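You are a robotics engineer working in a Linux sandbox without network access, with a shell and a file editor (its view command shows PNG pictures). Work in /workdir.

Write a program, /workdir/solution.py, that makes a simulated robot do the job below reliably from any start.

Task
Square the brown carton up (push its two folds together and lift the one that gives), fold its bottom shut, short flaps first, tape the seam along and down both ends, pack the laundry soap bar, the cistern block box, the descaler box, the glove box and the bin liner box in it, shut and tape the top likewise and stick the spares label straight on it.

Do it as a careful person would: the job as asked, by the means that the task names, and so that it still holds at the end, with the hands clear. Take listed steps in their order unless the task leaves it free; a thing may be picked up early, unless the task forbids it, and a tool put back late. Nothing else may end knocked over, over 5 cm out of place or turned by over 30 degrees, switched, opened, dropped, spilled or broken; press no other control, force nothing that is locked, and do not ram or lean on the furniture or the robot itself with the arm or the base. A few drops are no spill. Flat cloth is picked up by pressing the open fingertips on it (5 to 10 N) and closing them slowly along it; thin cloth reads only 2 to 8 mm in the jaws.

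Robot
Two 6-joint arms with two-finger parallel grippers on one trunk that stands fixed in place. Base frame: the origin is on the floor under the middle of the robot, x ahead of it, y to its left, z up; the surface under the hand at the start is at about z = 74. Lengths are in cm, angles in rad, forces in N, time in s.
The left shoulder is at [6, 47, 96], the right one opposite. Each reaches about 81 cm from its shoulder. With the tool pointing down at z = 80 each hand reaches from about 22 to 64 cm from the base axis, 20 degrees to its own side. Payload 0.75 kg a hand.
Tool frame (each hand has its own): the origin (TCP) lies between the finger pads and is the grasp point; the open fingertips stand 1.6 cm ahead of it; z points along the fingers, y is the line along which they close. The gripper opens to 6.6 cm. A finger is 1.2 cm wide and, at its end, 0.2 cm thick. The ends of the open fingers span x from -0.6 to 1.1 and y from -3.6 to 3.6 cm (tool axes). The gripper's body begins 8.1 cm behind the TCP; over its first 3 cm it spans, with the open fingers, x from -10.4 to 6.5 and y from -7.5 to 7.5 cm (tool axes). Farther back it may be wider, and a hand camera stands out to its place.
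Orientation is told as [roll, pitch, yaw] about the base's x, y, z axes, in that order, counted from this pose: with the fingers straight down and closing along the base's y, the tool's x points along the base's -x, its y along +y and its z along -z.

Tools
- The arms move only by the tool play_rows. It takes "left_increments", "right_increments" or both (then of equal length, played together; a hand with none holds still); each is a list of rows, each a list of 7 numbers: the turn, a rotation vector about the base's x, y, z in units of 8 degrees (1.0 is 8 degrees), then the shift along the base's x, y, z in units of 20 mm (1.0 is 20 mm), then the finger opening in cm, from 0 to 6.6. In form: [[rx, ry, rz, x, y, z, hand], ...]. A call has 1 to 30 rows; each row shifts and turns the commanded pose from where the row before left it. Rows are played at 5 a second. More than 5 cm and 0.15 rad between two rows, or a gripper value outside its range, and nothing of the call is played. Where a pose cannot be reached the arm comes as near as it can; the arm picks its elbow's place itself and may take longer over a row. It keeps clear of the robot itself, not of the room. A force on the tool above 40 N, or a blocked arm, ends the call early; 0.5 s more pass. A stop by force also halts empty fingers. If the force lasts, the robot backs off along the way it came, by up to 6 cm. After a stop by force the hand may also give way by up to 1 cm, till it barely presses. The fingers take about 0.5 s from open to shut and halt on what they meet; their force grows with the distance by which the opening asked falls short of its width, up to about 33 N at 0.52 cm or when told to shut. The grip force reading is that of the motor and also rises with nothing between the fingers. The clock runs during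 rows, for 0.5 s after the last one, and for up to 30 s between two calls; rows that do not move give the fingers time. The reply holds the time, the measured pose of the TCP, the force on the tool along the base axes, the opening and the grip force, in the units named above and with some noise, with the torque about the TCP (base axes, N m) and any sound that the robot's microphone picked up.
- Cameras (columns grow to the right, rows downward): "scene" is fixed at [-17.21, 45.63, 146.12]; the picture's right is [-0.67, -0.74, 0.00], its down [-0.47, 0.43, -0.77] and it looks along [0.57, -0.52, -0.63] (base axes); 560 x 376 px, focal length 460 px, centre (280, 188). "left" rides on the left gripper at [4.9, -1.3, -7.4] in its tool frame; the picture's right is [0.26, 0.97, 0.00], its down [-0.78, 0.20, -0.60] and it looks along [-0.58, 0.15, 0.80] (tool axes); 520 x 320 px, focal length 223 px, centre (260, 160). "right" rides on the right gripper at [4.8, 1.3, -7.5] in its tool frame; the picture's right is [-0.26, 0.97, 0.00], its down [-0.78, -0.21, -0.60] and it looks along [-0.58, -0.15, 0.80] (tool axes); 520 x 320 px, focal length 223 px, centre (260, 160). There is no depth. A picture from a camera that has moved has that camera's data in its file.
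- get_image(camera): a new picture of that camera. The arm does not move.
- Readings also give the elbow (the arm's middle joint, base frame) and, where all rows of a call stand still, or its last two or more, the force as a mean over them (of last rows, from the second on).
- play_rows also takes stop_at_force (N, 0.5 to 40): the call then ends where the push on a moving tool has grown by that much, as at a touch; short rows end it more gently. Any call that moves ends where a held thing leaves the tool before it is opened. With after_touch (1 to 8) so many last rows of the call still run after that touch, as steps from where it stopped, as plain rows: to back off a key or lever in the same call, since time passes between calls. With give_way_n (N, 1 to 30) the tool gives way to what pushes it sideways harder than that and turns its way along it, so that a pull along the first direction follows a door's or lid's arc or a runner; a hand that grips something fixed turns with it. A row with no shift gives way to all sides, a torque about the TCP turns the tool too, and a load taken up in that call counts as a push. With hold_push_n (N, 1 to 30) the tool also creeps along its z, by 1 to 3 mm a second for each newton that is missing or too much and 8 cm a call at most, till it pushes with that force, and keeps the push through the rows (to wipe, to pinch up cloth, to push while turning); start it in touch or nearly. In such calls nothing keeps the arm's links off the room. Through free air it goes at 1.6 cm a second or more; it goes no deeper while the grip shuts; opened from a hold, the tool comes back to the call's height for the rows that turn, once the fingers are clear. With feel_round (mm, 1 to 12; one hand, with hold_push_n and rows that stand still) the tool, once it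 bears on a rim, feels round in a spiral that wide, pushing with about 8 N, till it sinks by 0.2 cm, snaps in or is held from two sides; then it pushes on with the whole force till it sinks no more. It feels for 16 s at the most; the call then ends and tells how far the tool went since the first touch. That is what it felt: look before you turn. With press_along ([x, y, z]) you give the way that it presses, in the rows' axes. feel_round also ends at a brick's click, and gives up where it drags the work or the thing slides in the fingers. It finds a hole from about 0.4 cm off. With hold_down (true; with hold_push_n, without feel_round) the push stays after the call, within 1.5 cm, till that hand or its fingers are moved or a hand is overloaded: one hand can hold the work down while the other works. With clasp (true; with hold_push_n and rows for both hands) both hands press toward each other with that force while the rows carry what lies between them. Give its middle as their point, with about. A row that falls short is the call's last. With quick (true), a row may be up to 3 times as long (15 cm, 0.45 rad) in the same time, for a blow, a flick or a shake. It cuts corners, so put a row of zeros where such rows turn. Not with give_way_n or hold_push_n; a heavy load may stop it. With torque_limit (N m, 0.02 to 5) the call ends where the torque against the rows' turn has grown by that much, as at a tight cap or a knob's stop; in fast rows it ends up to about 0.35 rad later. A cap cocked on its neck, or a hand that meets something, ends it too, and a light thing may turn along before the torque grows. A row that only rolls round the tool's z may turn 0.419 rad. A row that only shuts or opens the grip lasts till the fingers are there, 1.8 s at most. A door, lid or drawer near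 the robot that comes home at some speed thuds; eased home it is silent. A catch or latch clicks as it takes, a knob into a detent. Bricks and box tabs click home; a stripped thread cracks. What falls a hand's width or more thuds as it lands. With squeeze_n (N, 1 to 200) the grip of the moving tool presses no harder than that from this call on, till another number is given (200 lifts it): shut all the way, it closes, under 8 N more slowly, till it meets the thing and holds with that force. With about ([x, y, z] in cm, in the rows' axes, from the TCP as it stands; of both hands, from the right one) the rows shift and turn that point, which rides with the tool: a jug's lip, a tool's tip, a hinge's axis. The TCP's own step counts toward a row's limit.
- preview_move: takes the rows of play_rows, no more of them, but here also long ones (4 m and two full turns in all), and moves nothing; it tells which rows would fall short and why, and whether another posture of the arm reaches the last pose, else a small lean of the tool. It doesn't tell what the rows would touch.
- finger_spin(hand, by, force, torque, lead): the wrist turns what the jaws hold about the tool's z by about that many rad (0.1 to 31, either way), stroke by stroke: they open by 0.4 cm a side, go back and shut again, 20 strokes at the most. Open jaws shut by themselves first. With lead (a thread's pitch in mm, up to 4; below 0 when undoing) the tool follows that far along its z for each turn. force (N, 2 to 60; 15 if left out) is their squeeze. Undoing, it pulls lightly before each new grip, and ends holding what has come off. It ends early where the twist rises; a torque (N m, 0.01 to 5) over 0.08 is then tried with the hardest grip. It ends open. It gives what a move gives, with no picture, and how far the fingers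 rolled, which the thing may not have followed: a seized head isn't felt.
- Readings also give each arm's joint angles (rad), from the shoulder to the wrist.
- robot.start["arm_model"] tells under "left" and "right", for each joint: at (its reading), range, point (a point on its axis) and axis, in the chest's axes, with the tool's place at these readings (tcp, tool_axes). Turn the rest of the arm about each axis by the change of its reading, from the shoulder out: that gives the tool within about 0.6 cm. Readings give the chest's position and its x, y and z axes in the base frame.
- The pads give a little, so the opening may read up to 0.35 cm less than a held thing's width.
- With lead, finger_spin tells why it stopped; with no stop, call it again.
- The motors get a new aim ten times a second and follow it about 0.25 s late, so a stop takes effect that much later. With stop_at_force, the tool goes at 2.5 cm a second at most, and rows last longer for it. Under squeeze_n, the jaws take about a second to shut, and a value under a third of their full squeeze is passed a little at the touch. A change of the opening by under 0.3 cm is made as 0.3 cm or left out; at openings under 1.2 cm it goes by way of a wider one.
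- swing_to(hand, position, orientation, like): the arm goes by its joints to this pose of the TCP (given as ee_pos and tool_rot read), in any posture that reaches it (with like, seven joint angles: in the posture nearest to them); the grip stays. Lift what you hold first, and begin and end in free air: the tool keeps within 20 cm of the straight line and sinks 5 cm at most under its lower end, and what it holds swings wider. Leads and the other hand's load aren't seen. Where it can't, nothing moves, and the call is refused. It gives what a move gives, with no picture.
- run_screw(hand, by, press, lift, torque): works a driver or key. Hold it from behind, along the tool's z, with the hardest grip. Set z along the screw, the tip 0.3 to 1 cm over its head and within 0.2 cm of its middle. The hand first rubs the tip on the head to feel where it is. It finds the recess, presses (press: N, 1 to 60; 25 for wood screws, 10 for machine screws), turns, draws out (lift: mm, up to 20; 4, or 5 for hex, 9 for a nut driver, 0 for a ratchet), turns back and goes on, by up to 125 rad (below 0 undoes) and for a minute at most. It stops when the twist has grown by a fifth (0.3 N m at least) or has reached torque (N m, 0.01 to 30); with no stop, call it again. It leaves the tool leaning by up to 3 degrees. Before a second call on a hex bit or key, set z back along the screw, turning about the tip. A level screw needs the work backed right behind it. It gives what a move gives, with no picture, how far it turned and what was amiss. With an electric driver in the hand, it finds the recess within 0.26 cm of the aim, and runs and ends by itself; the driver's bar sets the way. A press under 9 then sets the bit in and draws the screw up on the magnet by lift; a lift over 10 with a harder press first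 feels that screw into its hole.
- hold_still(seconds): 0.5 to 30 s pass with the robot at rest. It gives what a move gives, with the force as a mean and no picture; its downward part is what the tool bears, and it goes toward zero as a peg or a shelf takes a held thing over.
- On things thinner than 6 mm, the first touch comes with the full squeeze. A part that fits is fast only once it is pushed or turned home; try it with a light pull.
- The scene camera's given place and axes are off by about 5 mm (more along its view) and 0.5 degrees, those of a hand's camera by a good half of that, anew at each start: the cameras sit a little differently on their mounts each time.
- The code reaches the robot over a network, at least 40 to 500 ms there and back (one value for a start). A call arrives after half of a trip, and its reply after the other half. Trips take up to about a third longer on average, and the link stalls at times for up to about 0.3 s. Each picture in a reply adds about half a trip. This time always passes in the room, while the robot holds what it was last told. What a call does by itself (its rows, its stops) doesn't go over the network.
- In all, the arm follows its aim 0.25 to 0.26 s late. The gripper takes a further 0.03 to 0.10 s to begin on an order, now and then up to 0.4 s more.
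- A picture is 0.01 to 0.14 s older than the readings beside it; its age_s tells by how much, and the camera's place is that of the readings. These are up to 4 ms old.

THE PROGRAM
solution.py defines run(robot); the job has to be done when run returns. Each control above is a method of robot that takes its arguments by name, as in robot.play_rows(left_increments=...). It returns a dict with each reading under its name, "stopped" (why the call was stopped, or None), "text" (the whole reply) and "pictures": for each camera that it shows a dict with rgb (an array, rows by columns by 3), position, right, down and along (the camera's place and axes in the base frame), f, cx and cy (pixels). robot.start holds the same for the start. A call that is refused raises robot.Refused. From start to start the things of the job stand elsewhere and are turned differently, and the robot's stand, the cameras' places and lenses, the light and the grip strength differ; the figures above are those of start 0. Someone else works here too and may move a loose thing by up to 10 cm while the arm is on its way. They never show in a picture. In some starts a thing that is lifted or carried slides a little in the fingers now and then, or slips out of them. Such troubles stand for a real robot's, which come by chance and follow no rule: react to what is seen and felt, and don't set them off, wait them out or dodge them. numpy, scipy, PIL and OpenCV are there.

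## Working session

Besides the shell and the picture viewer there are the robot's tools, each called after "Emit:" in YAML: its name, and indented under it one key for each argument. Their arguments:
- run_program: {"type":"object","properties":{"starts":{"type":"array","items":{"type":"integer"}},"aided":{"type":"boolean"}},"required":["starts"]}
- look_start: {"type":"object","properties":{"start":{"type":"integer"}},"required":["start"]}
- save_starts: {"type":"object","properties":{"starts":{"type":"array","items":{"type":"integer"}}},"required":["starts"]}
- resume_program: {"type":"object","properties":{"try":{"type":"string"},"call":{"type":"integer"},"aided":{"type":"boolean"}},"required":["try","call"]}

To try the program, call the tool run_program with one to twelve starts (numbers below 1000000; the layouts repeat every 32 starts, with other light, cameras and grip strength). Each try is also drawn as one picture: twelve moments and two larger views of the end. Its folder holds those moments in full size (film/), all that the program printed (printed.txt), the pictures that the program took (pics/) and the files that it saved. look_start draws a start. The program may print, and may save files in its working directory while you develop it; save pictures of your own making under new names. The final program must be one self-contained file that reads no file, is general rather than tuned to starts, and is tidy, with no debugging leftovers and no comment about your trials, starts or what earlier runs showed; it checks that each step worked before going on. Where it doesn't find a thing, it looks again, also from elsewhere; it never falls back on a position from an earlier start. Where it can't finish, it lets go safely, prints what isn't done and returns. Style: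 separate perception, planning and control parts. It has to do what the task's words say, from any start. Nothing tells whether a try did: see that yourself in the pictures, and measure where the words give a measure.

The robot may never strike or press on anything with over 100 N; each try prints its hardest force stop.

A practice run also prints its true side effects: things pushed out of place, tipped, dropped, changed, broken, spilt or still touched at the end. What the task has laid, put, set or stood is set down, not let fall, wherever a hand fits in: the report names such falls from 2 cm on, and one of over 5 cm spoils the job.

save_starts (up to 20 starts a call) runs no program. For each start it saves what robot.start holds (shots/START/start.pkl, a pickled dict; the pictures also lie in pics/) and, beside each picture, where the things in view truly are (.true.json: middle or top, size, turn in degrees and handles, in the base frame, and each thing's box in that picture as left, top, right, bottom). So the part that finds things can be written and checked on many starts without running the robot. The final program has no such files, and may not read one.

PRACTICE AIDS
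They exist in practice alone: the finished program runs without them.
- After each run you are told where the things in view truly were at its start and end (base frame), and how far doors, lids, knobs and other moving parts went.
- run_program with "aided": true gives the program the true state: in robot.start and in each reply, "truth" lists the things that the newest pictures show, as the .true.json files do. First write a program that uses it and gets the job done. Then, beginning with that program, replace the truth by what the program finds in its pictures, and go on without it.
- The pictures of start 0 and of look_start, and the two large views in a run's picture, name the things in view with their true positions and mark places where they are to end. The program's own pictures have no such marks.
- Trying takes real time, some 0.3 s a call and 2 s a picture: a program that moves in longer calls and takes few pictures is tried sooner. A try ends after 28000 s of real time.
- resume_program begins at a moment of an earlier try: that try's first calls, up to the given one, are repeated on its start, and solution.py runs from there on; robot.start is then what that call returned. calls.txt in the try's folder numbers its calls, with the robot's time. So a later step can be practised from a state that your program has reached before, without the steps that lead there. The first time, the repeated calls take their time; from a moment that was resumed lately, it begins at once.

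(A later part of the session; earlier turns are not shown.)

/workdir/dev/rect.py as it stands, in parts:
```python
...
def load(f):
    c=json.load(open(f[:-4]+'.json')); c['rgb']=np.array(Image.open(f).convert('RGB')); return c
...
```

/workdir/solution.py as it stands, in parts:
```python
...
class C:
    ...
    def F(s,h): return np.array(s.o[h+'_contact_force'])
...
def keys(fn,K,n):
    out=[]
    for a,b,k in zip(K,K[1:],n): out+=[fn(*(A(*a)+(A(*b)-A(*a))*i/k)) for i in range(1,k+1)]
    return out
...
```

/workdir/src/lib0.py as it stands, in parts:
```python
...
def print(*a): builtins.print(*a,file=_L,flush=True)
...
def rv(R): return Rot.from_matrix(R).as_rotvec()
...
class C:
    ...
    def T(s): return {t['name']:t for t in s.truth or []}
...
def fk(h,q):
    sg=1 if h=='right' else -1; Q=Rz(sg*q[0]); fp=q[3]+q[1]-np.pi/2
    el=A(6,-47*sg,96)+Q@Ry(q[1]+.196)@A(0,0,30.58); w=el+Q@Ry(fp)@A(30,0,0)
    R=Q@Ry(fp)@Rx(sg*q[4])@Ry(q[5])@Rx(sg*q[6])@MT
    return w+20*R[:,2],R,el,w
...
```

Emit:
run_program:
  starts: [10,3]

```text
start 10: the program ran to its end; ended at 158 s after 88 calls; force stops 0; side effects: none; picture: runs/029_start10/film.png
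truly, at the start (base frame, cm): brown carton middle [38.3, -12.6, 74.2], turned -81.0 degrees; laundry soap bar middle [36.8, 33.6, 75.7], turned 66.0 degrees; brown carton inside top [33.6, -13.3, 82.8], turned -81.0 degrees; cistern block box middle [28.8, 13.2, 75.5], turned -10.0 degrees; descaler box middle [25.2, 26.7, 75.8], turned -92.0 degrees; glove box middle [28.2, -46.0, 75.9], turned 1.0 degrees; bin liner box middle [47.2, -48.7, 76.0], turned 1.0 degrees; spares label middle [44.1, 13.5, 81.5], turned -108.0 degrees; brown carton back bottom flap middle [31.3, -30.8, 75.2], turned to 0.0 degrees (shut 90.0, open 0.0); brown carton back wall middle [40.9, -29.3, 75.2], turned to 178.0 degrees (shut 90.0, open 0.0); brown carton front bottom flap middle [28.7, -14.0, 74.2], turned to 0.0 degrees (shut 90.0, open 0.0); brown carton left bottom flap middle [28.6, -10.5, 74.9], turned to 0.0 degrees (shut 90.0, open 0.0); brown carton left wall middle [37.7, -9.1, 74.9], turned to 2.0 degrees (shut 90.0, open 0.0); brown carton back top flap middle [50.4, -27.9, 75.2], turned to 0.0 degrees (shut 90.0, open 0.0); brown carton front top flap middle [47.8, -11.1, 74.2], turned to 0.0 degrees (shut 90.0, open 0.0); brown carton left top flap middle [46.9, -7.7, 74.9], turned to 0.0 degrees (shut 90.0, open 0.0)
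truly, at the end (base frame, cm): brown carton middle [38.3, -12.6, 74.2], turned -81.0 degrees; laundry soap bar middle [36.8, 33.6, 75.7], turned 66.0 degrees; brown carton inside top [33.6, -13.3, 82.8], turned -81.0 degrees; cistern block box middle [28.8, 13.2, 75.5], turned -10.0 degrees; descaler box middle [25.2, 26.7, 75.8], turned -92.0 degrees; glove box middle [28.2, -46.0, 75.9], turned 1.0 degrees; bin liner box middle [47.2, -48.7, 76.0], turned 1.0 degrees; spares label middle [44.1, 13.5, 81.5], turned -108.0 degrees; brown carton back wall middle [40.9, -29.3, 75.2], turned to 178.0 degrees (shut 90.0, open 0.0); brown carton back bottom flap middle [31.3, -30.8, 75.2], turned to 0.0 degrees (shut 90.0, open 0.0); brown carton front bottom flap middle [28.7, -14.0, 74.2], turned to 0.0 degrees (shut 90.0, open 0.0); brown carton left wall middle [37.7, -9.1, 74.9], turned to 2.0 degrees (shut 90.0, open 0.0); brown carton left bottom flap middle [28.6, -10.5, 74.9], turned to 0.0 degrees (shut 90.0, open 0.0); brown carton back top flap middle [50.4, -27.9, 75.2], turned to 0.0 degrees (shut 90.0, open 0.0); label feeder middle [46.5, 12.7, 77.7], turned -108.0 degrees; brown carton left top flap middle [46.9, -7.7, 74.9], turned to 0.0 degrees (shut 90.0, open 0.0)
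truly, parts that move: brown carton back bottom flap turns from 90 (shut) to 0 (open) degrees: 0 at the start, 0 to 0 on the way, 0 at the end; brown carton back wall turns from 90 (shut) to 0 (open) degrees: 178 at the start, 178 to 178 on the way, 178 at the end; brown carton front bottom flap turns from 90 (shut) to 0 (open) degrees: 0 at the start, 0 to 0 on the way, 0 at the end; brown carton left bottom flap turns from 90 (shut) to 0 (open) degrees: 0 at the start, 0 to 0 on the way, 0 at the end; brown carton left wall turns from 90 (shut) to 0 (open) degrees: 2 at the start, 2 to 2 on the way, 2 at the end; brown carton back top flap turns from 90 (shut) to 0 (open) degrees: 0 at the start, 0 to 0 on the way, 0 at the end; brown carton front top flap turns from 90 (shut) to 0 (open) degrees: 0 at the start, 0 to 0 on the way, 0 at the end; brown carton left top flap turns from 90 (shut) to 0 (open) degrees: 0 at the start, 0 to 0 on the way, 0 at the end

start 3: the program ran to its end; ended at 174 s after 88 calls; force stops 0; side effects: none; picture: runs/029_start3/film.png
truly, at the start (base frame, cm): brown carton middle [45.5, -3.1, 74.2], turned -87.0 degrees; laundry soap bar middle [38.6, 15.0, 75.7], turned -14.0 degrees; brown carton inside top [40.8, -3.3, 82.8], turned -87.0 degrees; cistern block box middle [38.2, 25.9, 75.5], turned -20.0 degrees; descaler box middle [39.4, 38.0, 75.8], turned 43.0 degrees; glove box middle [35.7, -36.7, 75.9], turned -23.0 degrees; bin liner box middle [59.1, -38.9, 76.0], turned -164.0 degrees; spares label middle [49.8, 27.4, 81.5], turned -84.0 degrees; brown carton left bottom flap middle [36.1, 0.0, 74.9], turned to 0.0 degrees (shut 90.0, open 0.0); brown carton left wall middle [45.3,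 0.4, 74.9], turned to 2.0 degrees (shut 90.0, open 0.0); brown carton front bottom flap middle [35.9, -3.6, 74.2], turned to 0.0 degrees (shut 90.0, open 0.0); brown carton back bottom flap middle [36.7, -20.5, 75.2], turned to 0.0 degrees (shut 90.0, open 0.0); label feeder middle [52.4, 27.7, 77.7], turned -84.0 degrees; brown carton back wall middle [46.3, -20.0, 75.2], turned to 178.0 degrees (shut 90.0, open 0.0); brown carton left top flap middle [54.5, 0.9, 74.9], turned to 0.0 degrees (shut 90.0, open 0.0); brown carton right wall middle [46.5, -23.6, 74.5], turned to 2.0 degrees (shut 90.0, open 0.0)
truly, at the end (base frame, cm): brown carton middle [45.5, -3.1, 74.2], turned -87.0 degrees; laundry soap bar middle [38.6, 15.0, 75.7], turned -14.0 degrees; cistern block box middle [38.2, 25.9, 75.5], turned -20.0 degrees; descaler box middle [39.4, 38.0, 75.8], turned 43.0 degrees; glove box middle [35.7, -36.7, 75.9], turned -23.0 degrees; bin liner box middle [59.1, -38.9, 76.0], turned -164.0 degrees; spares label middle [49.8, 27.4, 81.5], turned -84.0 degrees; brown carton back bottom flap middle [36.7, -20.5, 75.2], turned to 0.0 degrees (shut 90.0, open 0.0); brown carton back wall middle [46.3, -20.0, 75.2], turned to 178.0 degrees (shut 90.0, open 0.0); brown carton right wall middle [46.5, -23.6, 74.5], turned to 2.0 degrees (shut 90.0, open 0.0); brown carton front bottom flap middle [35.9, -3.6, 74.2], turned to 0.0 degrees (shut 90.0, open 0.0); brown carton left bottom flap middle [36.1, 0.0, 74.9], turned to 0.0 degrees (shut 90.0, open 0.0); brown carton back top flap middle [56.0, -19.6, 75.2], turned to 0.0 degrees (shut 90.0, open 0.0); brown carton left wall middle [45.3, 0.4, 74.9], turned to 2.0 degrees (shut 90.0, open 0.0); label feeder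 middle [52.4, 27.7, 77.7], turned -84.0 degrees; brown carton front top flap middle [55.1, -2.6, 74.2], turned to 0.0 degrees (shut 90.0, open 0.0)
truly, parts that move: brown carton left bottom flap turns from 90 (shut) to 0 (open) degrees: 0 at the start, 0 to 0 on the way, 0 at the end; brown carton left wall turns from 90 (shut) to 0 (open) degrees: 2 at the start, 2 to 2 on the way, 2 at the end; brown carton front bottom flap turns from 90 (shut) to 0 (open) degrees: 0 at the start, 0 to 0 on the way, 0 at the end; brown carton back bottom flap turns from 90 (shut) to 0 (open) degrees: 0 at the start, 0 to 0 on the way, 0 at the end; brown carton back wall turns from 90 (shut) to 0 (open) degrees: 178 at the start, 178 to 178 on the way, 178 at the end; brown carton left top flap turns from 90 (shut) to 0 (open) degrees: 0 at the start, 0 to 0 on the way, 0 at the end; brown carton right wall turns from 90 (shut) to 0 (open) degrees: 2 at the start, 2 to 2 on the way, 2 at the end; brown carton back top flap turns from 90 (shut) to 0 (open) degrees: 0 at the start, 0 to 0 on the way, 0 at the end
```

```bash
cd /workdir && cat > /tmp/t.py <<'E'
import pickle,glob,numpy as np,cv2
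np.set_printoptions(precision=2,suppress=True,linewidth=200)
im=np.full((4*200,6*250,3),255,np.uint8); r=0
for f in sorted(glob.glob('runs/029*/arm.pkl')):
  D=pickle.load(open(f,'rb'))
  for h in('left','right'):
    d=[x for x in D if x[0]==h and all(q is not None for q in x[2])]
    e=np.degrees([x[3]-x[2][-1] for x in d]); m=np.degrees([x[3]-x[1] for x in d])
    print(f,h,'cart sd',np.std([x[4] for x in d],0),'fk err',np.abs([x[5] for x in d]).max(0))
    for i,j in enumerate((0,1,3,4,5,6)):
        cv2.line(im,(i*250,r*200+100),(i*250+245,r*200+100),(200,200,200));cv2.line(im,(i*250+125,r*200+20),(i*250+125,r*200+180),(200,200,200))
        for k,(a,b) in enumerate(zip(m[:,j],e[:,j])): cv2.circle(im,(int(i*250+125+np.clip(a*10,-120,120)),int(r*200+100-b*80)),2,(255-3*k,0,3*k),-1)
        u,v=e[m[:,j]>.3,j],e[m[:,j]<-.3,j]; print('   ',j+1,np.array([u.mean(),u.std(),v.mean(),v.std()]))
    r+=1
cv2.imwrite('v/a.png',im)
E
python3 /tmp/t.py
```

```text
runs/029_start10/arm.pkl left cart sd [0.2  0.18 0.42] fk err [0.07 0.08 0.1 ]
    1 [-0.75  0.31 -0.35  0.25]
    2 [-0.56  0.35  0.51  0.58]
    4 [-0.76  0.43  0.15  0.39]
    5 [0.15 0.63 0.79 0.42]
    6 [1.04 0.52 1.76 0.61]
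    7 [-0.09  0.47  0.42  0.58]
runs/029_start10/arm.pkl right cart sd [0.18 0.14 0.32] fk err [0.06 0.08 0.09]
    1 [-0.59  0.25 -0.31  0.23]
    2 [-0.15  0.21  0.87  0.34]
    4 [-0.42  0.23  0.35  0.23]
    5 [0.33 0.3  0.78 0.34]
    6 [0.01 0.43 0.4  0.4 ]
    7 [-0.33  0.36  0.04  0.43]
runs/029_start3/arm.pkl left cart sd [0.19 0.17 0.4 ] fk err [0.08 0.06 0.11]
    1 [-0.44  0.32 -0.08  0.29]
    2 [-0.36  0.38  0.71  0.51]
    4 [-0.7   0.37  0.01  0.48]
    5 [0.28 0.4  0.8  0.37]
    6 [0.66 0.52 1.32 0.52]
    7 [-0.07  0.5   0.32  0.48]
runs/029_start3/arm.pkl right cart sd [0.24 0.15 0.32] fk err [0.07 0.07 0.1 ]
    1 [-0.83  0.31 -0.48  0.26]
    2 [-0.35  0.25  0.62  0.38]
    4 [-0.63  0.29  0.39  0.27]
    5 [0.45 0.25 0.95 0.31]
    6 [0.53 0.5  0.87 0.51]
    7 [-0.48  0.48 -0.07  0.45]
```

View /workdir/v/a.png

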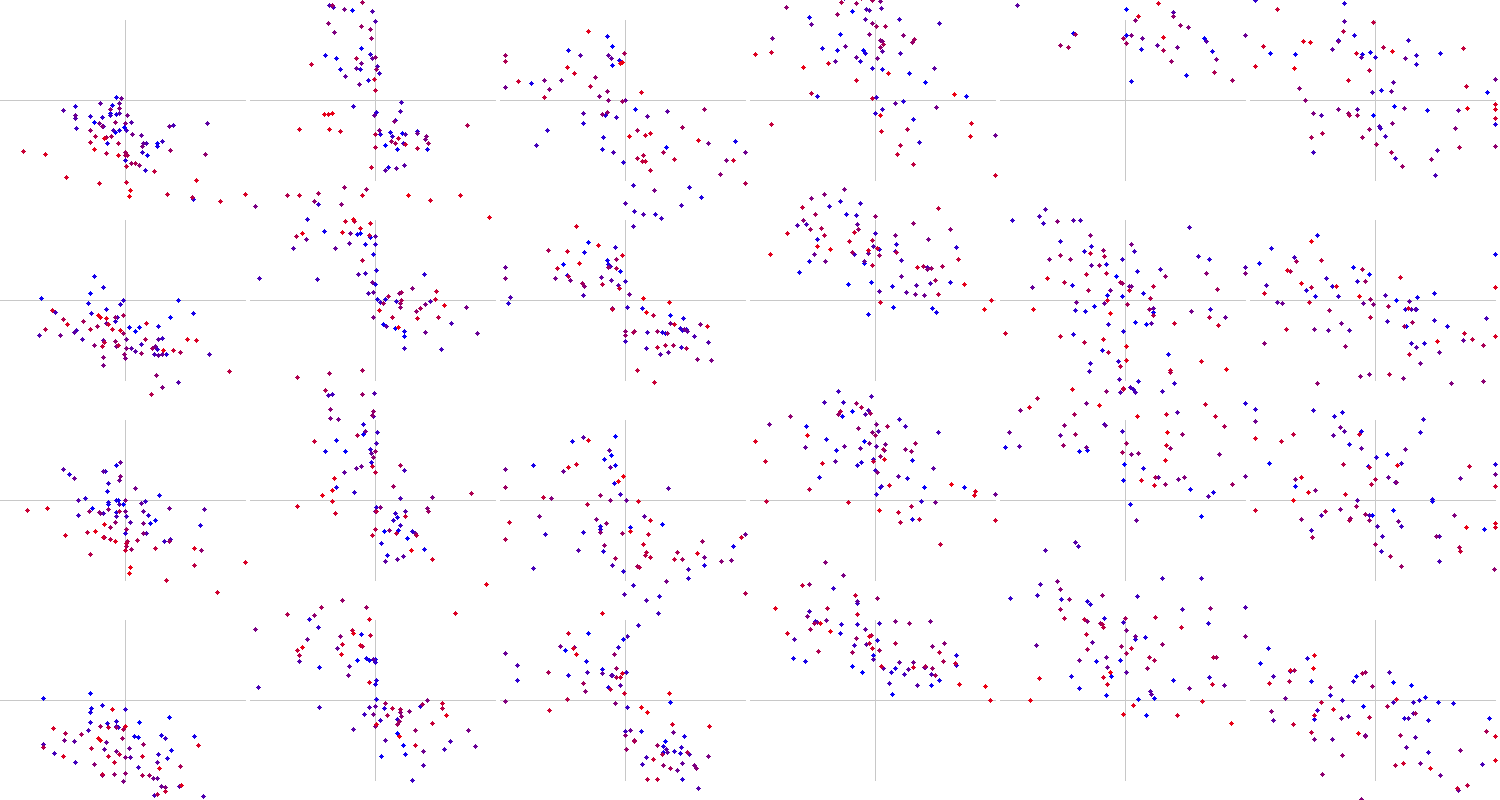

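```bash
cd /workdir && cat > /tmp/t.py <<'E'
import pickle,glob,os,builtins
os.chdir('/tmp'); exec(open('/workdir/src/lib0.py').read()); print=builtins.print
J6=[0,1,3,4,5,6]
def jac(h,q):
    p,R=fk(h,q)[:2]; o=[]
    for j in J6:
        d=q.copy(); d[j]+=1e-5; p2,R2=fk(h,d)[:2]; o.append(np.r_[p2-p,rv(R2@R.T)]/1e-5)
    return np.array(o).T
for f in sorted(glob.glob('/workdir/runs/029*/arm.pkl')):
  D=pickle.load(open(f,'rb'))
  for h in('left','right'):
    d=[x for x in D if x[0]==h and all(q is not None for q in x[2])]
    Am=[];b=[];W=[];Js=[]
    for x in d:
        q=x[2][-1]; J=jac(h,q); p,R,el,w=fk(h,q); Ji=np.linalg.inv(J); m=np.degrees(x[3]-x[1])[J6]
        s=np.sign((x[2][-1]-x[2][-2])[J6])
        Am.append(np.c_[np.degrees(Ji[:,:3]),Ji[:,3:]@R,-np.diag(s),np.diag(J[2]/50)[:,1:5]]); b.append(np.degrees(x[3]-q)[J6]); W.append((np.abs(m)>.3)&(np.sign(m)==s)); Js.append(J)
    Am,b,W=map(np.array,(Am,b,W)); c=np.linalg.lstsq(Am[W],b[W],rcond=None)[0]; r=(b-Am@c)*W
    print(h,'p',c[:3],'r',c[3:6],'band',c[6:12],'g',c[12:],'res',np.sqrt((r**2).sum(0)/W.sum(0)),'cart',np.std([J[:3]@np.radians(k) for J,k in zip(Js,r)],0))
E
python3 /tmp/t.py; python3 -c "
import pickle
for n in (10,3,0,5):
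    s=pickle.load(open(f'/workdir/shots/{n}/start.pkl','rb')); print([s[h+k] for h in('left','right') for k in('_tool_rot','_contact_force')])"
```

```text
left p [-0.11  0.05  0.98] r [ 1.07 -0.49 -0.13] band [0.2  0.63 0.48 0.21 0.26 0.17] g [-1.1  -0.46 -1.18 -0.93] res [0.25 0.23 0.18 0.17 0.22 0.27] cart [0.1  0.1  0.13]
right p [0.3  0.04 0.56] r [-0.66 -0.95  0.18] band [0.14 0.55 0.41 0.23 0.23 0.19] g [-0.97 -0.8  -0.88 -1.04] res [0.18 0.21 0.2  0.16 0.19 0.24] cart [0.11 0.08 0.1 ]
left p [ 0.07 -0.21  0.88] r [ 1.02 -0.68 -0.06] band [0.16 0.58 0.38 0.17 0.24 0.13] g [-0.75 -0.95 -1.58 -1.34] res [0.28 0.27 0.24 0.16 0.27 0.32] cart [0.12 0.12 0.17]
right p [ 0.23 -0.03  0.73] r [-0.89 -0.8   0.16] band [0.17 0.54 0.53 0.22 0.19 0.21] g [-0.9  -0.84 -0.86 -1.09] res [0.21 0.24 0.23 0.18 0.18 0.26] cart [0.11 0.1  0.12]
[[0.014, 0.009, -0.005], [1.9, -0.8, 0.3], [-0.01, 0.011, 0.004], [-0.1, 0.8, 0.3]]
[[0.012, 0.011, -0.003], [0.1, -0.5, 0.3], [-0.014, 0.012, 0.005], [0.0, 0.7, 0.2]]
[[0.01, 0.012, -0.003], [0.0, -0.6, -0.3], [-0.01, 0.012, 0.004], [0.7, 0.5, 0.8]]
[[0.005, 0.014, 0.0], [0.1, 0.0, 0.7], [-0.018, 0.012, 0.003], [0.6, 1.3, 0.9]]
```

```bash
cd /workdir && cat >> /tmp/t.py <<'E'
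    e=b-Am[:,:,:6]@c[:6]; tau=np.array([J.T@np.r_[x[6]/100,x[7]] for J,x in zip(Js,d)])
    print('    kp',np.array([np.std(tau[:,j])/np.std(np.radians(e[:,j])) for j in range(6)]),'corr',np.array([np.corrcoef(tau[:,j],e[:,j])[0,1] for j in range(6)]))
    S=-Am[:,:,6:12].sum(2); print('    fric',np.array([-(np.mean(tau[W[:,j]&(S[:,j]>0),j])-np.mean(tau[W[:,j]&(S[:,j]<0),j]))/2 for j in range(6)]),'mean',tau.mean(0))
    if h=='left' and '10' in f[-12:]: print((b-Am@c)[:24])
E
python3 /tmp/t.py
```

```text
left p [-0.11  0.05  0.98] r [ 1.07 -0.49 -0.13] band [0.2  0.63 0.48 0.21 0.26 0.17] g [-1.1  -0.46 -1.18 -0.93] res [0.25 0.23 0.18 0.17 0.22 0.27] cart [0.1  0.1  0.13]
    kp [126.31  65.75 237.56  64.75 223.23   7.85] corr [ 0.12  0.19  0.9  -0.08 -0.34 -0.17]
    fric [ 0.17  0.21  1.99 -0.04 -0.51 -0.  ] mean [ 0.    0.31  0.06 -0.04 -0.11  0.  ]
[[-0.14 -0.02  0.18  0.28 -0.08 -0.12]
 [-0.04  0.36 -0.21 -0.21  0.05 -0.16]
 [-0.18  0.19 -0.14 -0.09  0.18  0.16]
 [ 0.06  0.08  0.28  0.04 -0.32  0.13]
 [-0.03 -0.02 -0.18 -0.23  0.27  0.14]
 [-0.09 -0.22  0.41  0.26 -0.35 -0.25]
 [ 0.16 -0.16  0.11 -0.01 -0.26  0.09]
 [ 0.01 -0.   -0.14 -0.13  0.17  0.18]
 [ 0.11  0.01 -0.18  0.03 -0.03  0.16]
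 [ 0.01 -0.32  0.02 -0.19  0.05  0.57]
 [ 0.04 -0.17  0.1   0.08  0.05 -0.03]
 [ 0.18  0.16 -0.14 -0.14  0.03  0.18]
 [-0.19 -0.45  0.2   0.12 -0.05 -0.3 ]
 [ 0.47 -0.46  0.03 -0.04 -0.2   0.58]
 [ 0.16 -0.03  0.2   0.03 -0.12  0.34]
 [ 0.05 -0.97  0.59 -0.13  0.23  0.27]
 [ 0.3  -0.27  0.08  0.01 -0.1   0.59]
 [ 0.28 -0.76  0.36 -0.13  0.26  0.52]
 [ 0.24  0.07  0.19 -0.23 -0.15  0.07]
 [ 0.21 -0.    0.31  0.08  0.02  0.29]
 [ 0.22 -0.61  0.01 -0.12  0.41  0.37]
 [-0.04 -0.17  0.04  0.1   0.24 -0.1 ]
 [-0.01  0.17 -0.01 -0.12  0.1  -0.1 ]
 [ 0.01  0.02  0.02 -0.    0.16  0.12]]
right p [0.3  0.04 0.56] r [-0.66 -0.95  0.18] band [0.14 0.55 0.41 0.23 0.23 0.19] g [-0.97 -0.8  -0.88 -1.04] res [0.18 0.21 0.2  0.16 0.19 0.24] cart [0.11 0.08 0.1 ]
    kp [160.15  56.91 223.45  47.72 192.27   6.94] corr [ 0.21  0.36  0.86  0.09 -0.25 -0.22]
    fric [ 0.17  0.16  1.72  0.03 -0.36 -0.01] mean [-0.02  0.19 -0.06 -0.   -0.13  0.  ]
left p [ 0.07 -0.21  0.88] r [ 1.02 -0.68 -0.06] band [0.16 0.58 0.38 0.17 0.24 0.13] g [-0.75 -0.95 -1.58 -1.34] res [0.28 0.27 0.24 0.16 0.27 0.32] cart [0.12 0.12 0.17]
    kp [118.82  55.52 237.38  58.1  193.61   6.01] corr [ 0.13  0.27  0.82 -0.18 -0.19 -0.05]
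    fric [ 0.18  0.19  1.73 -0.06 -0.43 -0.01] mean [-0.07  0.33  0.05 -0.06 -0.13 -0.  ]
right p [ 0.23 -0.03  0.73] r [-0.89 -0.8   0.16] band [0.17 0.54 0.53 0.22 0.19 0.21] g [-0.9  -0.84 -0.86 -1.09] res [0.21 0.24 0.23 0.18 0.18 0.26] cart [0.11 0.1  0.12]
    kp [146.95  63.22 219.08  63.02 249.85   6.89] corr [ 0.29  0.1   0.87  0.08 -0.3  -0.05]
    fric [ 0.22 -0.01  2.17  0.02 -0.5  -0.  ] mean [-0.07  0.19 -0.09 -0.01 -0.15  0.  ]
```

```bash
cd /workdir && cat > src/a_geometry.py <<'E'
"""Erect a flat carton, tape its bottom, pack it, tape its top and label it.

Parts, in order: geometry, arm model, perception, planning, control, the job.
Lengths are in cm, angles in degrees unless they are joint angles.
"""
from collections import namedtuple

import cv2
import numpy as np
from scipy import ndimage, optimize
from scipy.spatial.distance import cdist
from scipy.spatial.transform import Rotation

# ======================================================================
# Geometry
# ======================================================================

X, Y, Z = np.eye(3)
DOWN = np.diag([-1.0, 1.0, -1.0])
HANDS = ("left", "right")
SIDE = {"left": Y, "right": -Y}
OTHER = {"left": "right", "right": "left"}
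OPEN = 6.6
TIP = 1.6

Pose = namedtuple("Pose", "p R grip")


class Failure(Exception):
    """A step of the job could not be done."""


def vec(*values):
    return np.array(values, float)


def unit(v):
    return np.asarray(v, float) / np.linalg.norm(v)


def sind(a):
    return np.sin(np.radians(a))


def cosd(a):
    return np.cos(np.radians(a))


def heading(v):
    return np.degrees(np.arctan2(v[1], v[0]))


def wrap(angle, period=360.0):
    return (angle + period / 2) % period - period / 2


def from_rotvec(w):
    return cv2.Rodrigues(np.asarray(w, float))[0]


def to_rotvec(R):
    return Rotation.from_matrix(R).as_rotvec()


def rot(axis, angle):
    return from_rotvec(unit(axis) * np.radians(angle))


def tool_axes(z, x):
    """Tool orientation with the fingers along z and the camera's side toward x."""
    z = unit(z)
    x = unit(x - z * (x @ z))
    return np.column_stack([x, np.cross(z, x), z])


def shifted(pose, by, grip=None):
    return Pose(pose.p + by, pose.R, pose.grip if grip is None else grip)


def line(a, b, step=1.5, turn=0.08):
    """Poses from a (left out) to b."""
    w = to_rotvec(b.R @ a.R.T)
    n = int(np.ceil(max(np.linalg.norm(b.p - a.p) / step, np.linalg.norm(w) / turn, 1e-6)))
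    return [Pose(a.p + (b.p - a.p) * t, from_rotvec(w * t) @ a.R, b.grip)
            for t in np.arange(1, n + 1) / n]


def sweep(pose_at, keys, step=1.0, turn=0.08):
    """Poses of pose_at(*key) as its arguments run evenly through the keys."""
    path = [pose_at(*keys[0])]
    for a, b in zip(keys, keys[1:]):
        a, b = vec(*a), vec(*b)
        middle, end = pose_at(*(a + b) / 2), pose_at(*b)
        n = len(line(path[-1], middle, step, turn)) + len(line(middle, end, step, turn))
        path += [pose_at(*(a + (b - a) * t)) for t in np.arange(1, n + 1) / n]
    return path


class Frame:
    """A place and three axes."""

    def __init__(self, p, R):
        self.p, self.R = np.asarray(p, float), np.asarray(R, float)

    @property
    def yaw(self):
        return heading(self.R[:, 0])

    def out(self, points):
        return np.asarray(points, float) @ self.R.T + self.p

    def into(self, points):
        return (np.asarray(points, float) - self.p) @ self.R

    def pose(self, local):
        return Pose(self.out(local.p), self.R @ local.R, local.grip)


class Block(Frame):
    """A box, given by its middle, axes and size."""

    def __init__(self, p, R, size):
        super().__init__(p, R)
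        self.size = np.asarray(size, float)

    def distance(self, points):
        d = np.abs(self.into(points)) - self.size / 2
        return np.linalg.norm(np.maximum(d, 0), axis=-1) + np.minimum(d.max(axis=-1), 0)

    def surface(self, spacing=2.5):
        ticks = [np.linspace(-1, 1, int(np.ceil(s / spacing)) + 1) for s in self.size]
        grid = np.stack(np.meshgrid(*ticks), -1).reshape(-1, 3)
        return self.out(grid[np.abs(grid).max(1) == 1] * self.size / 2)


def span(low, high):
    """The upright block between two corners."""
    low, high = vec(*low), vec(*high)
    return Block((low + high) / 2, np.eye(3), high - low)


# ======================================================================
# Arm model
# ======================================================================

UPPER_ARM, FOREARM, HAND_LENGTH, ELBOW_OFFSET = 30.58, 30.0, 20.0, 0.196
REACH = 59.8
JOINT_LOW = vec(-3.0, -1.75, 0.1, -2.98, -1.77, -2.98)
JOINT_HIGH = vec(3.0, 1.18, 3.0, 2.98, 2.14, 2.98)
FRICTION_LAG = np.radians([0.17, 0.56, 0.45, 0.2, 0.22, 0.18])
GRAVITY_SAG = np.radians([0.0, 0.92, 0.8, 1.0, 1.05, 0.0]) / 50
FLANGE = np.array([[0.0, 0, 1], [0, 1, 0], [-1, 0, 0]])

GRIPPER_BODY = np.vstack([span(low, high).surface() for low, high in (
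    ((-2.5, -7.5, -9.9), (2.5, 7.5, -7.4)),
    ((4.5, -2.5, -8.8), (6.5, 2.5, -6.6)),
    ((-11.5, -2.3, -14.2), (-6.5, 2.3, -10.1)),
    ((-3.5, -3.5, -22.4), (3.5, 3.5, -9.9)))])
FINGER = np.array([(s * w, y, TIP - d) for s in (-1, 1) for d, w, t in (
    (0, 0.5, 0.2), (1.5, 1.0, 0.9), (3, 1.5, 1.6), (5, 2.1, 2.5), (7, 2.5, 2.5)) for y in (0, t)])


def gripper_points(grip):
    finger = FINGER + Y * grip / 2
    return np.vstack([finger, finger * (1, -1, 1), GRIPPER_BODY])


def shoulder(hand):
    return vec(6, 0, 96) + 47 * SIDE[hand]


def forward(hand, q):
    """TCP, tool axes, and each joint's point and axis."""
    sign = -SIDE[hand][1]
    waist = from_rotvec(Z * sign * q[0])
    fore = waist @ from_rotvec(Y * (q[1] + q[2] - np.pi / 2))
    rolled = fore @ from_rotvec(X * sign * q[3])
    R = rolled @ from_rotvec(Y * q[4]) @ from_rotvec(X * sign * q[5]) @ FLANGE
    base = shoulder(hand)
    elbow = base + waist @ from_rotvec(Y * (q[1] + ELBOW_OFFSET)) @ Z * UPPER_ARM
    wrist = elbow + fore[:, 0] * FOREARM
    points = np.array([base, base, elbow, wrist, wrist, wrist])
    axes = np.array([sign * Z, waist[:, 1], waist[:, 1], sign * fore[:, 0], rolled[:, 1], sign * R[:, 2]])
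    return wrist + HAND_LENGTH * R[:, 2], R, points, axes


def postures(hand, pose):
    """All joint angles that reach the pose."""
    sign = -SIDE[hand][1]
    w = pose.p - HAND_LENGTH * pose.R[:, 2] - shoulder(hand)
    dist = np.linalg.norm(w)
    if not 12 < dist < REACH:
        return []
    waist, rise = np.arctan2(w[1], w[0]), np.arcsin(w[2] / dist)
    at_shoulder = np.arccos((UPPER_ARM ** 2 + dist ** 2 - FOREARM ** 2) / (2 * UPPER_ARM * dist))
    pitch = np.arccos((FOREARM ** 2 + dist ** 2 - UPPER_ARM ** 2) / (2 * FOREARM * dist)) - rise
    lift = np.pi / 2 - rise - at_shoulder - ELBOW_OFFSET
    W = (from_rotvec(Z * waist) @ from_rotvec(Y * pitch)).T @ pose.R @ FLANGE.T
    found = [vec(sign * waist, lift, pitch + np.pi / 2 - lift,
                 sign * np.arctan2(f * W[1, 0], -f * W[2, 0]),
                 f * np.arccos(np.clip(W[0, 0], -1, 1)),
                 sign * np.arctan2(f * W[0, 1], f * W[0, 2])) for f in (1, -1)]
    return [q for q in found if (q > JOINT_LOW).all() and (q < JOINT_HIGH).all()]


def track(hand, path, q):
    """Joint angles along a path that begins near q; None if the arm cannot follow it."""
    joints = []
    for pose in path:
        near = [n for n in postures(hand, pose) if np.abs(n - q).max() < 0.7]
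        if not near:
            return None
        q = near[0]
        joints.append(q)
    return joints


def entries(hand, path):
    """The postures at the path's first pose from which all of it can be followed."""
    return [q for q in postures(hand, path[0]) if track(hand, path, q)]
E
cat > src/c_travel.py <<'E'


# ======================================================================
# Planning: free moves
# ======================================================================

PLATFORM = span((-30, -65, 60), (17.7, 65, 83))


def body_balls(hand, q, grip, load=None):
    """Centres and radii of balls that cover an arm, its gripper and its load."""
    p, R, points, _ = forward(hand, q)
    local = gripper_points(grip) if load is None else np.vstack([gripper_points(grip), load])
    links = np.vstack([np.linspace(points[0], points[2], 7)[2:], np.linspace(points[2], points[3], 8)[1:]])
    return np.vstack([local @ R.T + p, links]), np.r_[np.zeros(len(local)), np.full(len(links), 4.5)]


class Room:
    """What one arm has to keep clear of."""

    def __init__(self, hand, table, blocks, other_arm, grip, load):
        self.hand, self.table, self.grip, self.load = hand, table, grip, load
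        self.blocks = [PLATFORM, Block(shoulder(hand) - 6 * Z, np.eye(3), (20, 20, 20)), *blocks]
        self.other_arm = other_arm

    def clearance(self, q):
        centres, radii = body_balls(self.hand, q, self.grip, self.load)
        gaps = [centres[:, 2] - self.table] + [b.distance(centres) for b in self.blocks]
        if self.other_arm is not None:
            gaps.append((cdist(centres, self.other_arm[0]) - self.other_arm[1]).min(1) - 2.0)
        return (np.min(gaps, axis=0) - radii).min()

    def is_free(self, a, b, margin):
        """Whether the straight way in joint space keeps the margin, or what its ends have of it."""
        n = int(np.abs((b - a) * (60, 60, 45, 25, 25, 20)).sum() / 4) + 2
        first, last = (min(margin, self.clearance(q) - 0.3) for q in (a, b))
        order = sorted(range(1, n), key=lambda k: (k % 4, abs(k - n / 2)))
        return all(self.clearance(a + (b - a) * k / n) >= min(margin, first + 0.2 * (k - 1), last + 0.2 * (n - 1 - k))
                   for k in order)

    def route(self, start, goal, margin=2.5):
        """Joint-space waypoints from start to goal, or None."""
        if self.is_free(start, goal, margin):
            return [start, goal]
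        stops = []
        for q in (start, goal):
            p, R = forward(self.hand, q)[:2]
            inward = unit((shoulder(self.hand) - p) * (1, 1, 0))
            for by in (6 * Z, -7 * R[:, 2], 10 * Z + 6 * inward, 18 * Z + 12 * inward, 8 * Z + 15 * SIDE[self.hand]):
                stops += postures(self.hand, Pose(p + by, R, 0))
        rng = np.random.default_rng(0)
        for spread in np.linspace(0.15, 0.7, 60):
            q = start + (goal - start) * rng.uniform() + rng.normal(0, spread, 6) - vec(0, 0.3, 0, 0, 0, 0)
            stops.append(np.clip(q, JOINT_LOW + 0.25, JOINT_HIGH - 0.1))
        nodes = [start, goal] + [q for q in stops if abs(q[4]) > 0.3 and self.clearance(q) > margin + 0.5]
        cost = cdist(*[np.array(nodes) * (2, 2, 1.5, 0.7, 1, 0.5)] * 2) + 0.3
        checked = {(0, 1)}
        cost[0, 1] = np.inf
        for _ in range(300):
            before = csgraph.dijkstra(cost, indices=0, return_predecessors=True)[1]
            if before[1] < 0:
                return None
            chain = [1]
            while chain[0] != 0:
                chain.insert(0, before[chain[0]])
            for a, b in zip(chain, chain[1:]):
                if (a, b) not in checked and not self.is_free(nodes[a], nodes[b], margin):
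                    cost[a, b] = np.inf
                    break
                checked.add((a, b))
            else:
                return [nodes[k] for k in chain]
        return None


def joint_steps(hand, a, b):
    """An eased run of joint angles from a (left out) to b, each step fit for a row."""
    n = 2
    while True:
        run = [a + (b - a) * (1 - np.cos(np.pi * k / n)) / 2 for k in range(n + 1)]
        poses = [forward(hand, q)[:2] for q in run]
        if np.abs(np.diff(run, axis=0)).max() < 0.2 and all(
                np.linalg.norm(u[0] - v[0]) < 3.2 and np.trace(u[1] @ v[1].T) > 1 + 2 * np.cos(0.12)
                for u, v in zip(poses, poses[1:])):
            return run[1:]
        n += 1 + n // 6
E
sed -i 's/^from scipy.spatial.distance/from scipy.sparse import csgraph\nfrom scipy.spatial.distance/' src/a_geometry.py
cat > src/e_control.py <<'E'


# ======================================================================
# Control
# ======================================================================

class Arm:
    """One arm: where it is meant to be, where it is read to be, and what it was told.

    The joints trail their aim by their friction and sag under their weight, so the
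    aim is put ahead of the wanted pose by as much.
    """

    def __init__(self, hand, reading):
        self.hand = hand
        self.load = None
        self.slack = np.zeros(6)
        self.read(reading)
        self.grip = self.opening if reading[hand + "_grip_force"] < 3 else 0.0
        self.q = self.q_read
        self.aim = self.aim_for(self.q)

    def read(self, reading):
        self.opening = reading[self.hand + "_opening"]
        R = Rotation.from_euler("xyz", reading[self.hand + "_tool_rot"]).as_matrix() @ DOWN
        self.at = Frame(reading[self.hand + "_ee_pos"], R)
        self.q_read = np.delete(reading[self.hand + "_joint angles"], 2)

    @property
    def want(self):
        return Pose(*forward(self.hand, self.q)[:2], self.grip)

    @property
    def give(self):
        """How far something holds the tool off its wanted place."""
        return self.at.p - self.want.p

    def aim_for(self, q):
        p, _, points, axes = forward(self.hand, q)
        lever = np.cross(axes, p - points)[:, 2]
        return Frame(*forward(self.hand, q + FRICTION_LAG * self.slack + GRAVITY_SAG * lever)[:2])

    def row_to(self, q, grip):
        self.slack = np.clip(self.slack + (q - self.q) / np.radians(0.1), -1, 1)
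        aim = self.aim_for(q)
        turn, shift = to_rotvec(aim.R @ self.aim.R.T), aim.p - self.aim.p
        part = 1 / max(1, np.linalg.norm(turn) / 0.148, np.linalg.norm(shift) / 4.9)
        self.aim = Frame(self.aim.p + part * shift, from_rotvec(part * turn) @ self.aim.R)
        self.q, self.grip = q, float(np.clip(grip, 0, OPEN))
        return [*(np.degrees(part * turn) / 8).tolist(), *(part * shift / 2).tolist(), self.grip]

    def learn_offset(self):
        """In free air, what is left of the error is an error in the recorded aim."""
        twist = to_rotvec(self.at.R @ self.want.R.T)
        gain = 1.0 if np.linalg.norm(self.give) > 0.4 else 0.6
        self.aim = Frame(self.aim.p + gain * self.give, from_rotvec(gain * twist) @ self.aim.R)

    def restart(self):
        """Take the place where the arm has stopped as the wanted one."""
        self.q, self.aim = self.q_read, self.at


class Body:
    """Both arms, moved along paths of poses."""

    def __init__(self, robot, world):
        self.robot, self.world = robot, world
        self.arm = {hand: Arm(hand, robot.start) for hand in HANDS}
        self.reply = robot.start

    def take(self, reply):
        self.reply = reply
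        for arm in self.arm.values():
            arm.read(reply)

    def play(self, runs, free=False, **options):
        """Play runs of (joint angles, grip) by hand; True if all of it was played."""
        length = max(len(run) for run in runs.values())
        calls = int(np.ceil(length / 30))
        for part in np.array_split(np.arange(length), calls):
            rows = {hand + "_increments": [self.arm[hand].row_to(*run[min(k, len(run) - 1)]) for k in part]
                    for hand, run in runs.items()}
            self.take(self.robot.play_rows(**rows, **options))
            if self.reply["stopped"] or "out of reach" in self.reply["text"]:
                for hand in runs:
                    self.arm[hand].restart()
                return False
        if free:
            for hand in runs:
                self.arm[hand].learn_offset()
        return True

    def follow(self, paths, **options):
        """Follow a path of poses with each named hand, at the same time."""
        runs = {}
        for hand, path in paths.items():
            path = line(self.arm[hand].want, path[0]) + path[1:]
            joints = track(hand, path, self.arm[hand].q)
            if joints is None:
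                raise Failure(f"the {hand} arm cannot follow its path")
            runs[hand] = [(q, pose.grip) for q, pose in zip(joints, path)]
        return self.play(runs, **options)

    def move(self, hand, pose, step=1.5, **options):
        return self.follow({hand: line(self.arm[hand].want, pose, step)}, **options)

    def nudge(self, hand, by, step=1.5, **options):
        return self.move(hand, shifted(self.arm[hand].want, by), step, **options)

    def grip(self, hand, opening, **options):
        self.play({hand: [(self.arm[hand].q, opening)] * 3}, **options)
        return self.arm[hand].opening

    def room(self, hand, grip=OPEN, ignore=(), alone=False):
        other = self.arm[OTHER[hand]]
        balls = None if alone else body_balls(other.hand, other.q, other.grip, other.load)
        return Room(hand, self.world.table, self.world.obstacles(ignore), balls, grip, self.arm[hand].load)

    def travel(self, hand, path, ignore=()):
        """Go through free air to the beginning of a path, in a posture fit for all of it."""
        arm, grip = self.arm[hand], path[0].grip
        room = self.room(hand, grip, ignore)
        for _ in range(3):
            goals = sorted(entries(hand, path), key=lambda q: np.abs(q - arm.q).sum() + 3 * (q[4] * arm.q[4] < 0))
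            route = next(filter(None, (room.route(arm.q, goal) for goal in goals)), None)
            if route is None:
                raise Failure(f"the {hand} arm finds no way to where it has to go")
            run = [(q, grip) for a, b in zip(route, route[1:]) for q in joint_steps(hand, a, b)]
            if self.play({hand: run}) and np.linalg.norm(arm.give) < 3:
                arm.learn_offset()
                if np.abs(arm.q_read - arm.q).max() < 0.5:
                    return
            arm.restart()
        raise Failure(f"the {hand} arm is held up on its way")
E
cat > src/dev.py <<'E'

# ---- dev ----
import builtins, pickle, time, sys
np.set_printoptions(precision=2,suppress=True,linewidth=200)
_L=open('log.txt','w')
def print(*a): builtins.print(*[round(float(x),2) if isinstance(x,(float,np.floating)) else x for x in a],file=_L,flush=True)
class Spy:
    def __init__(s,r): s.r=r; s.start=r.start; s.Refused=r.Refused; s.T={}; s.n=0; s.note(r.start)
    def note(s,o):
        s.new={t['name']:t for t in o.get('truth') or []}; s.T.update(s.new)
    def __getattr__(s,k):
        def f(**kw):
            o=getattr(s.r,k)(**kw); s.note(o); s.n+=1
            if k!='get_image':
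                e=[l[:260] for l in o['text'].split('\n') if not l.startswith(('left_','right_','chest','clock','left joints','right joints','stops so'))]
                if e: print('  !',s.n,e)
            return o
        return f
def cs(r,tag=''):
    T=r.new; c=T.get('brown carton',{})
    print(f'  C{r.n}',tag,c.get('centre'),c.get('yaw'),c.get('tilt'),' '.join(''.join(w[0] for w in n.split()[2:4])+f"={t['now']:.0f}" for n,t in sorted(T.items(),key=lambda a:a[0].split()[3:]+a[0].split()) if 'now' in t and abs(t['now'])>2.5 and 'right wall' not in n))
def st(b,tag=''):
    cs(b.robot,f"{tag} "+' '.join(f"{h[0]}{b.arm[h].give.round(1)}" for h in HANDS))
def pic(r,*cams):
    for c in cams or ('scene',): o=r.get_image(camera=c)
    return o['pictures'][c]
def stand(r):
    T=r.T; w=lambda n: T.get('brown carton'+n)
    th=[90+(r.new['brown carton'+k]['now']-90)*s for k,s in((' left wall',1),(' right wall',1),(' back wall',-1)) if 'brown carton'+k in r.new][0]
    t=w(''); sg=1 if t['centre'][2]>84 else -1; e2=rot(Z,t['yaw']+sg*th)@X
    return Frame(vec(*t['centre'][:2],t['centre'][2]+5.1)+8.7*e2,rot(Z,wrap(t['yaw'],180))),sg*(th-90)
class TW:
    table=74
    def __init__(s,r): s.r=r; s.carton=None
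    def obstacles(s,ignore=()):
        o=[Block(t['centre'],rot(Z,t['yaw']),t['size']) for n,t in s.r.T.items() if 'tilt' in t and 'carton' not in n and n not in ignore]
        if s.carton is not None and 'carton' not in ignore: o.append(s.carton)
        return o
def begin(robot):
    r=Spy(robot); w=TW(r); b=Body(r,w); pic(r); return r,w,b
E
cat > dev/b <<'E'
#!/bin/bash
cd /workdir; cat src/[a-f]_*.py src/dev.py - > solution.py
E
cat > src/d_plan.py <<'E'


# ======================================================================
# Planning: the hands' paths at the carton
# ======================================================================

HALF_LENGTH, HALF_WIDTH, WALL, FLAP = 12.2, 8.7, 10.6, 8.3


def short_flap_pose(hinge, outward, toward_arm, radius, angle, lean, grip, tilt=14, past=2.0):
    """The outer fingertip on a short flap at some angle, with the hand leaning inward."""
    def along(a):
        return Z * cosd(a) - outward * sind(a)
    z = -(along(lean) * cosd(tilt) + toward_arm * sind(tilt))
    tip = hinge + radius * along(angle) - past * toward_arm
    return Pose(tip - TIP * z - along(lean - 90) * grip / 2, tool_axes(z, toward_arm), grip)
E
dev/b <<'E'
def short(r,w,b,h,end,lam0,hold=0):
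    pic(r); F,sh=stand(r); w.carton=Block(F.p-5.2*Z,F.R,(27,17.8,27.8)); H=F.out(X*12.2*end); n=rot(Z,sh)@F.R@X*end; m=np.cross(Z,n); m*=np.sign(m@SIDE[h]); print(F.p,F.yaw,sh)
    P=lambda *k: short_flap_pose(H,n,m,*k)
    K=[(5.5,0,lam0,0),(5.5,lam0,lam0,0),(5.5,62,58,0),(5.5,70,52,6.6),(5.5,80,15,6.6),(5.5,95,0,6.6),(5.5,115,0,6.6),(5.5,138,0,6.6)]
    p0=P(*K[0]); g=4+lam0/8
    b.travel(h,line(shifted(p0,6*Z,g),p0._replace(grip=g),.5)+sweep(P,K)); st(b); b.move(h,p0._replace(grip=g)); st(b); b.grip(h,0)
    for k in zip(K,K[1:]):
        b.follow({h:sweep(P,k)}); st(b,k[1])
    b.follow({h:sweep(P,[K[-1],(5.5,90,0,6.6),(5.5,55,0,6.6)])}); st(b)
    if hold:
        b.follow({h:sweep(P,[(5.5,55,0,6.6),(5.5,90,0,6.6),(5.5,145,0,6.6)])}); st(b); r.hold_still(seconds=hold); st(b)
        b.follow({h:sweep(P,[K[-1],(5.5,90,0,6.6),(5.5,55,0,6.6)])}); st(b)
    b.nudge(h,8*Z-2*X); pic(r)
def run(robot):
    r,w,b=begin(robot)
    short(r,w,b,'right',-1,0,25); short(r,w,b,'right',1,25)
E
```

```text
(no output)
```

Emit:
resume_program:
  try: "027_start10"
  call: 48
  aided: true

```text
start 10: the program crashed; ended at 69 s after 2 calls; force stops 0; side effects: none; picture: runs/030_start10/film.png
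truly, at the start (base frame, cm): brown carton middle [38.3, -12.6, 74.2], turned -81.0 degrees; laundry soap bar middle [36.8, 33.6, 75.7], turned 66.0 degrees; brown carton inside top [33.6, -13.3, 82.8], turned -81.0 degrees; cistern block box middle [28.8, 13.2, 75.5], turned -10.0 degrees; descaler box middle [25.2, 26.7, 75.8], turned -92.0 degrees; glove box middle [28.2, -46.0, 75.9], turned 1.0 degrees; bin liner box middle [47.2, -48.7, 76.0], turned 1.0 degrees; spares label middle [44.1, 13.5, 81.5], turned -108.0 degrees; brown carton back bottom flap middle [31.3, -30.8, 75.2], turned to 0.0 degrees (shut 90.0, open 0.0); brown carton back wall middle [40.9, -29.3, 75.2], turned to 178.0 degrees (shut 90.0, open 0.0); brown carton front bottom flap middle [28.7, -14.0, 74.2], turned to 0.0 degrees (shut 90.0, open 0.0); brown carton left bottom flap middle [28.6, -10.5, 74.9], turned to 0.0 degrees (shut 90.0, open 0.0); brown carton left wall middle [37.7, -9.1, 74.9], turned to 2.0 degrees (shut 90.0, open 0.0); brown carton back top flap middle [50.4, -27.9, 75.2], turned to 0.0 degrees (shut 90.0, open 0.0); brown carton front top flap middle [47.8, -11.1, 74.2], turned to 0.0 degrees (shut 90.0, open 0.0); brown carton left top flap middle [46.9, -7.7, 74.9], turned to 0.0 degrees (shut 90.0, open 0.0)
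truly, at the end (base frame, cm): brown carton middle [32.7, -14.1, 87.9], turned 1.0 degrees; laundry soap bar middle [36.8, 33.6, 75.7], turned 66.0 degrees; brown carton inside top [32.5, -5.4, 92.6], turned 1.0 degrees; cistern block box middle [28.8, 13.2, 75.5], turned -10.0 degrees; descaler box middle [25.2, 26.7, 75.8], turned -92.0 degrees; glove box middle [28.2, -46.0, 75.9], turned 1.0 degrees; bin liner box middle [47.2, -48.8, 76.0], turned 2.0 degrees; spares label middle [44.1, 13.5, 81.5], turned -108.0 degrees; brown carton front bottom flap middle [32.7, -14.2, 97.5], turned to -1.4 degrees (shut 90.0, open 0.0); brown carton left bottom flap middle [22.1, -5.7, 97.1], turned to -1.3 degrees (shut 90.0, open 0.0); brown carton right bottom flap middle [46.4, -5.4, 97.1], turned to 1.3 degrees (shut 90.0, open 0.0); brown carton back bottom flap middle [36.1, 2.9, 97.5], turned to 0.1 degrees (shut 90.0, open 0.0); brown carton right wall middle [46.6, -5.4, 87.9], turned to 77.4 degrees (shut 90.0, open 0.0); brown carton back wall middle [36.1, 3.0, 87.9], turned to 102.6 degrees (shut 90.0, open 0.0); brown carton front top flap middle [32.7, -14.0, 78.3], turned to 1.0 degrees (shut 90.0, open 0.0); brown carton right top flap middle [46.5, -5.4, 78.7], turned to -0.0 degrees (shut 90.0, open 0.0)
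truly, parts that move: brown carton back bottom flap turns from 90 (shut) to 0 (open) degrees: 0 at the start, 0 to 0.1 on the way, 0.1 at the end; brown carton back wall turns from 90 (shut) to 0 (open) degrees: 178 at the start, 102.6 to 178 on the way, 102.6 at the end; brown carton front bottom flap turns from 90 (shut) to 0 (open) degrees: 0 at the start, -1.4 to 0 on the way, -1.4 at the end; brown carton left bottom flap turns from 90 (shut) to 0 (open) degrees: 0 at the start, -1.3 to 0 on the way, -1.3 at the end; brown carton left wall turns from 90 (shut) to 0 (open) degrees: 2 at the start, 2 to 2 on the way, 2 at the end; brown carton back top flap turns from 90 (shut) to 0 (open) degrees: 0 at the start, 0 to 0 on the way, 0 at the end; brown carton front top flap turns from 90 (shut) to 0 (open) degrees: 0 at the start, 0 to 1 on the way, 1 at the end; brown carton left top flap turns from 90 (shut) to 0 (open) degrees: 0 at the start, 0 to 0 on the way, 0 at the end
Traceback (most recent call last):
  File "solution.py", line 513, in run
    short(r,w,b,'right',-1,0,25); short(r,w,b,'right',1,25)
    ~~~~~^^^^^^^^^^^^^^^^^^^^^^^
  File "solution.py", line 503, in short
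    b.travel(h,line(shifted(p0,6*Z,g),p0._replace(grip=g),.5)+sweep(P,K)); st(b); b.move(h,p0._replace(grip=g)); st(b); b.grip(h,0)
    ~~~~~~~~^^^^^^^^^^^^^^^^^^^^^^^^^^^^^^^^^^^^^^^^^^^^^^^^^^^^^^^^^^^^^
  File "solution.py", line 450, in travel
    raise Failure(f"the {hand} arm finds no way to where it has to go")
<run_path>.Failure: the right arm finds no way to where it has to go
```

```bash
cd /workdir && dev/l
```

```text
/workdir/runs/030_start10 50 69.0 s get_image
[34.45 -5.58 93.  ] 1.0 -12.6
```

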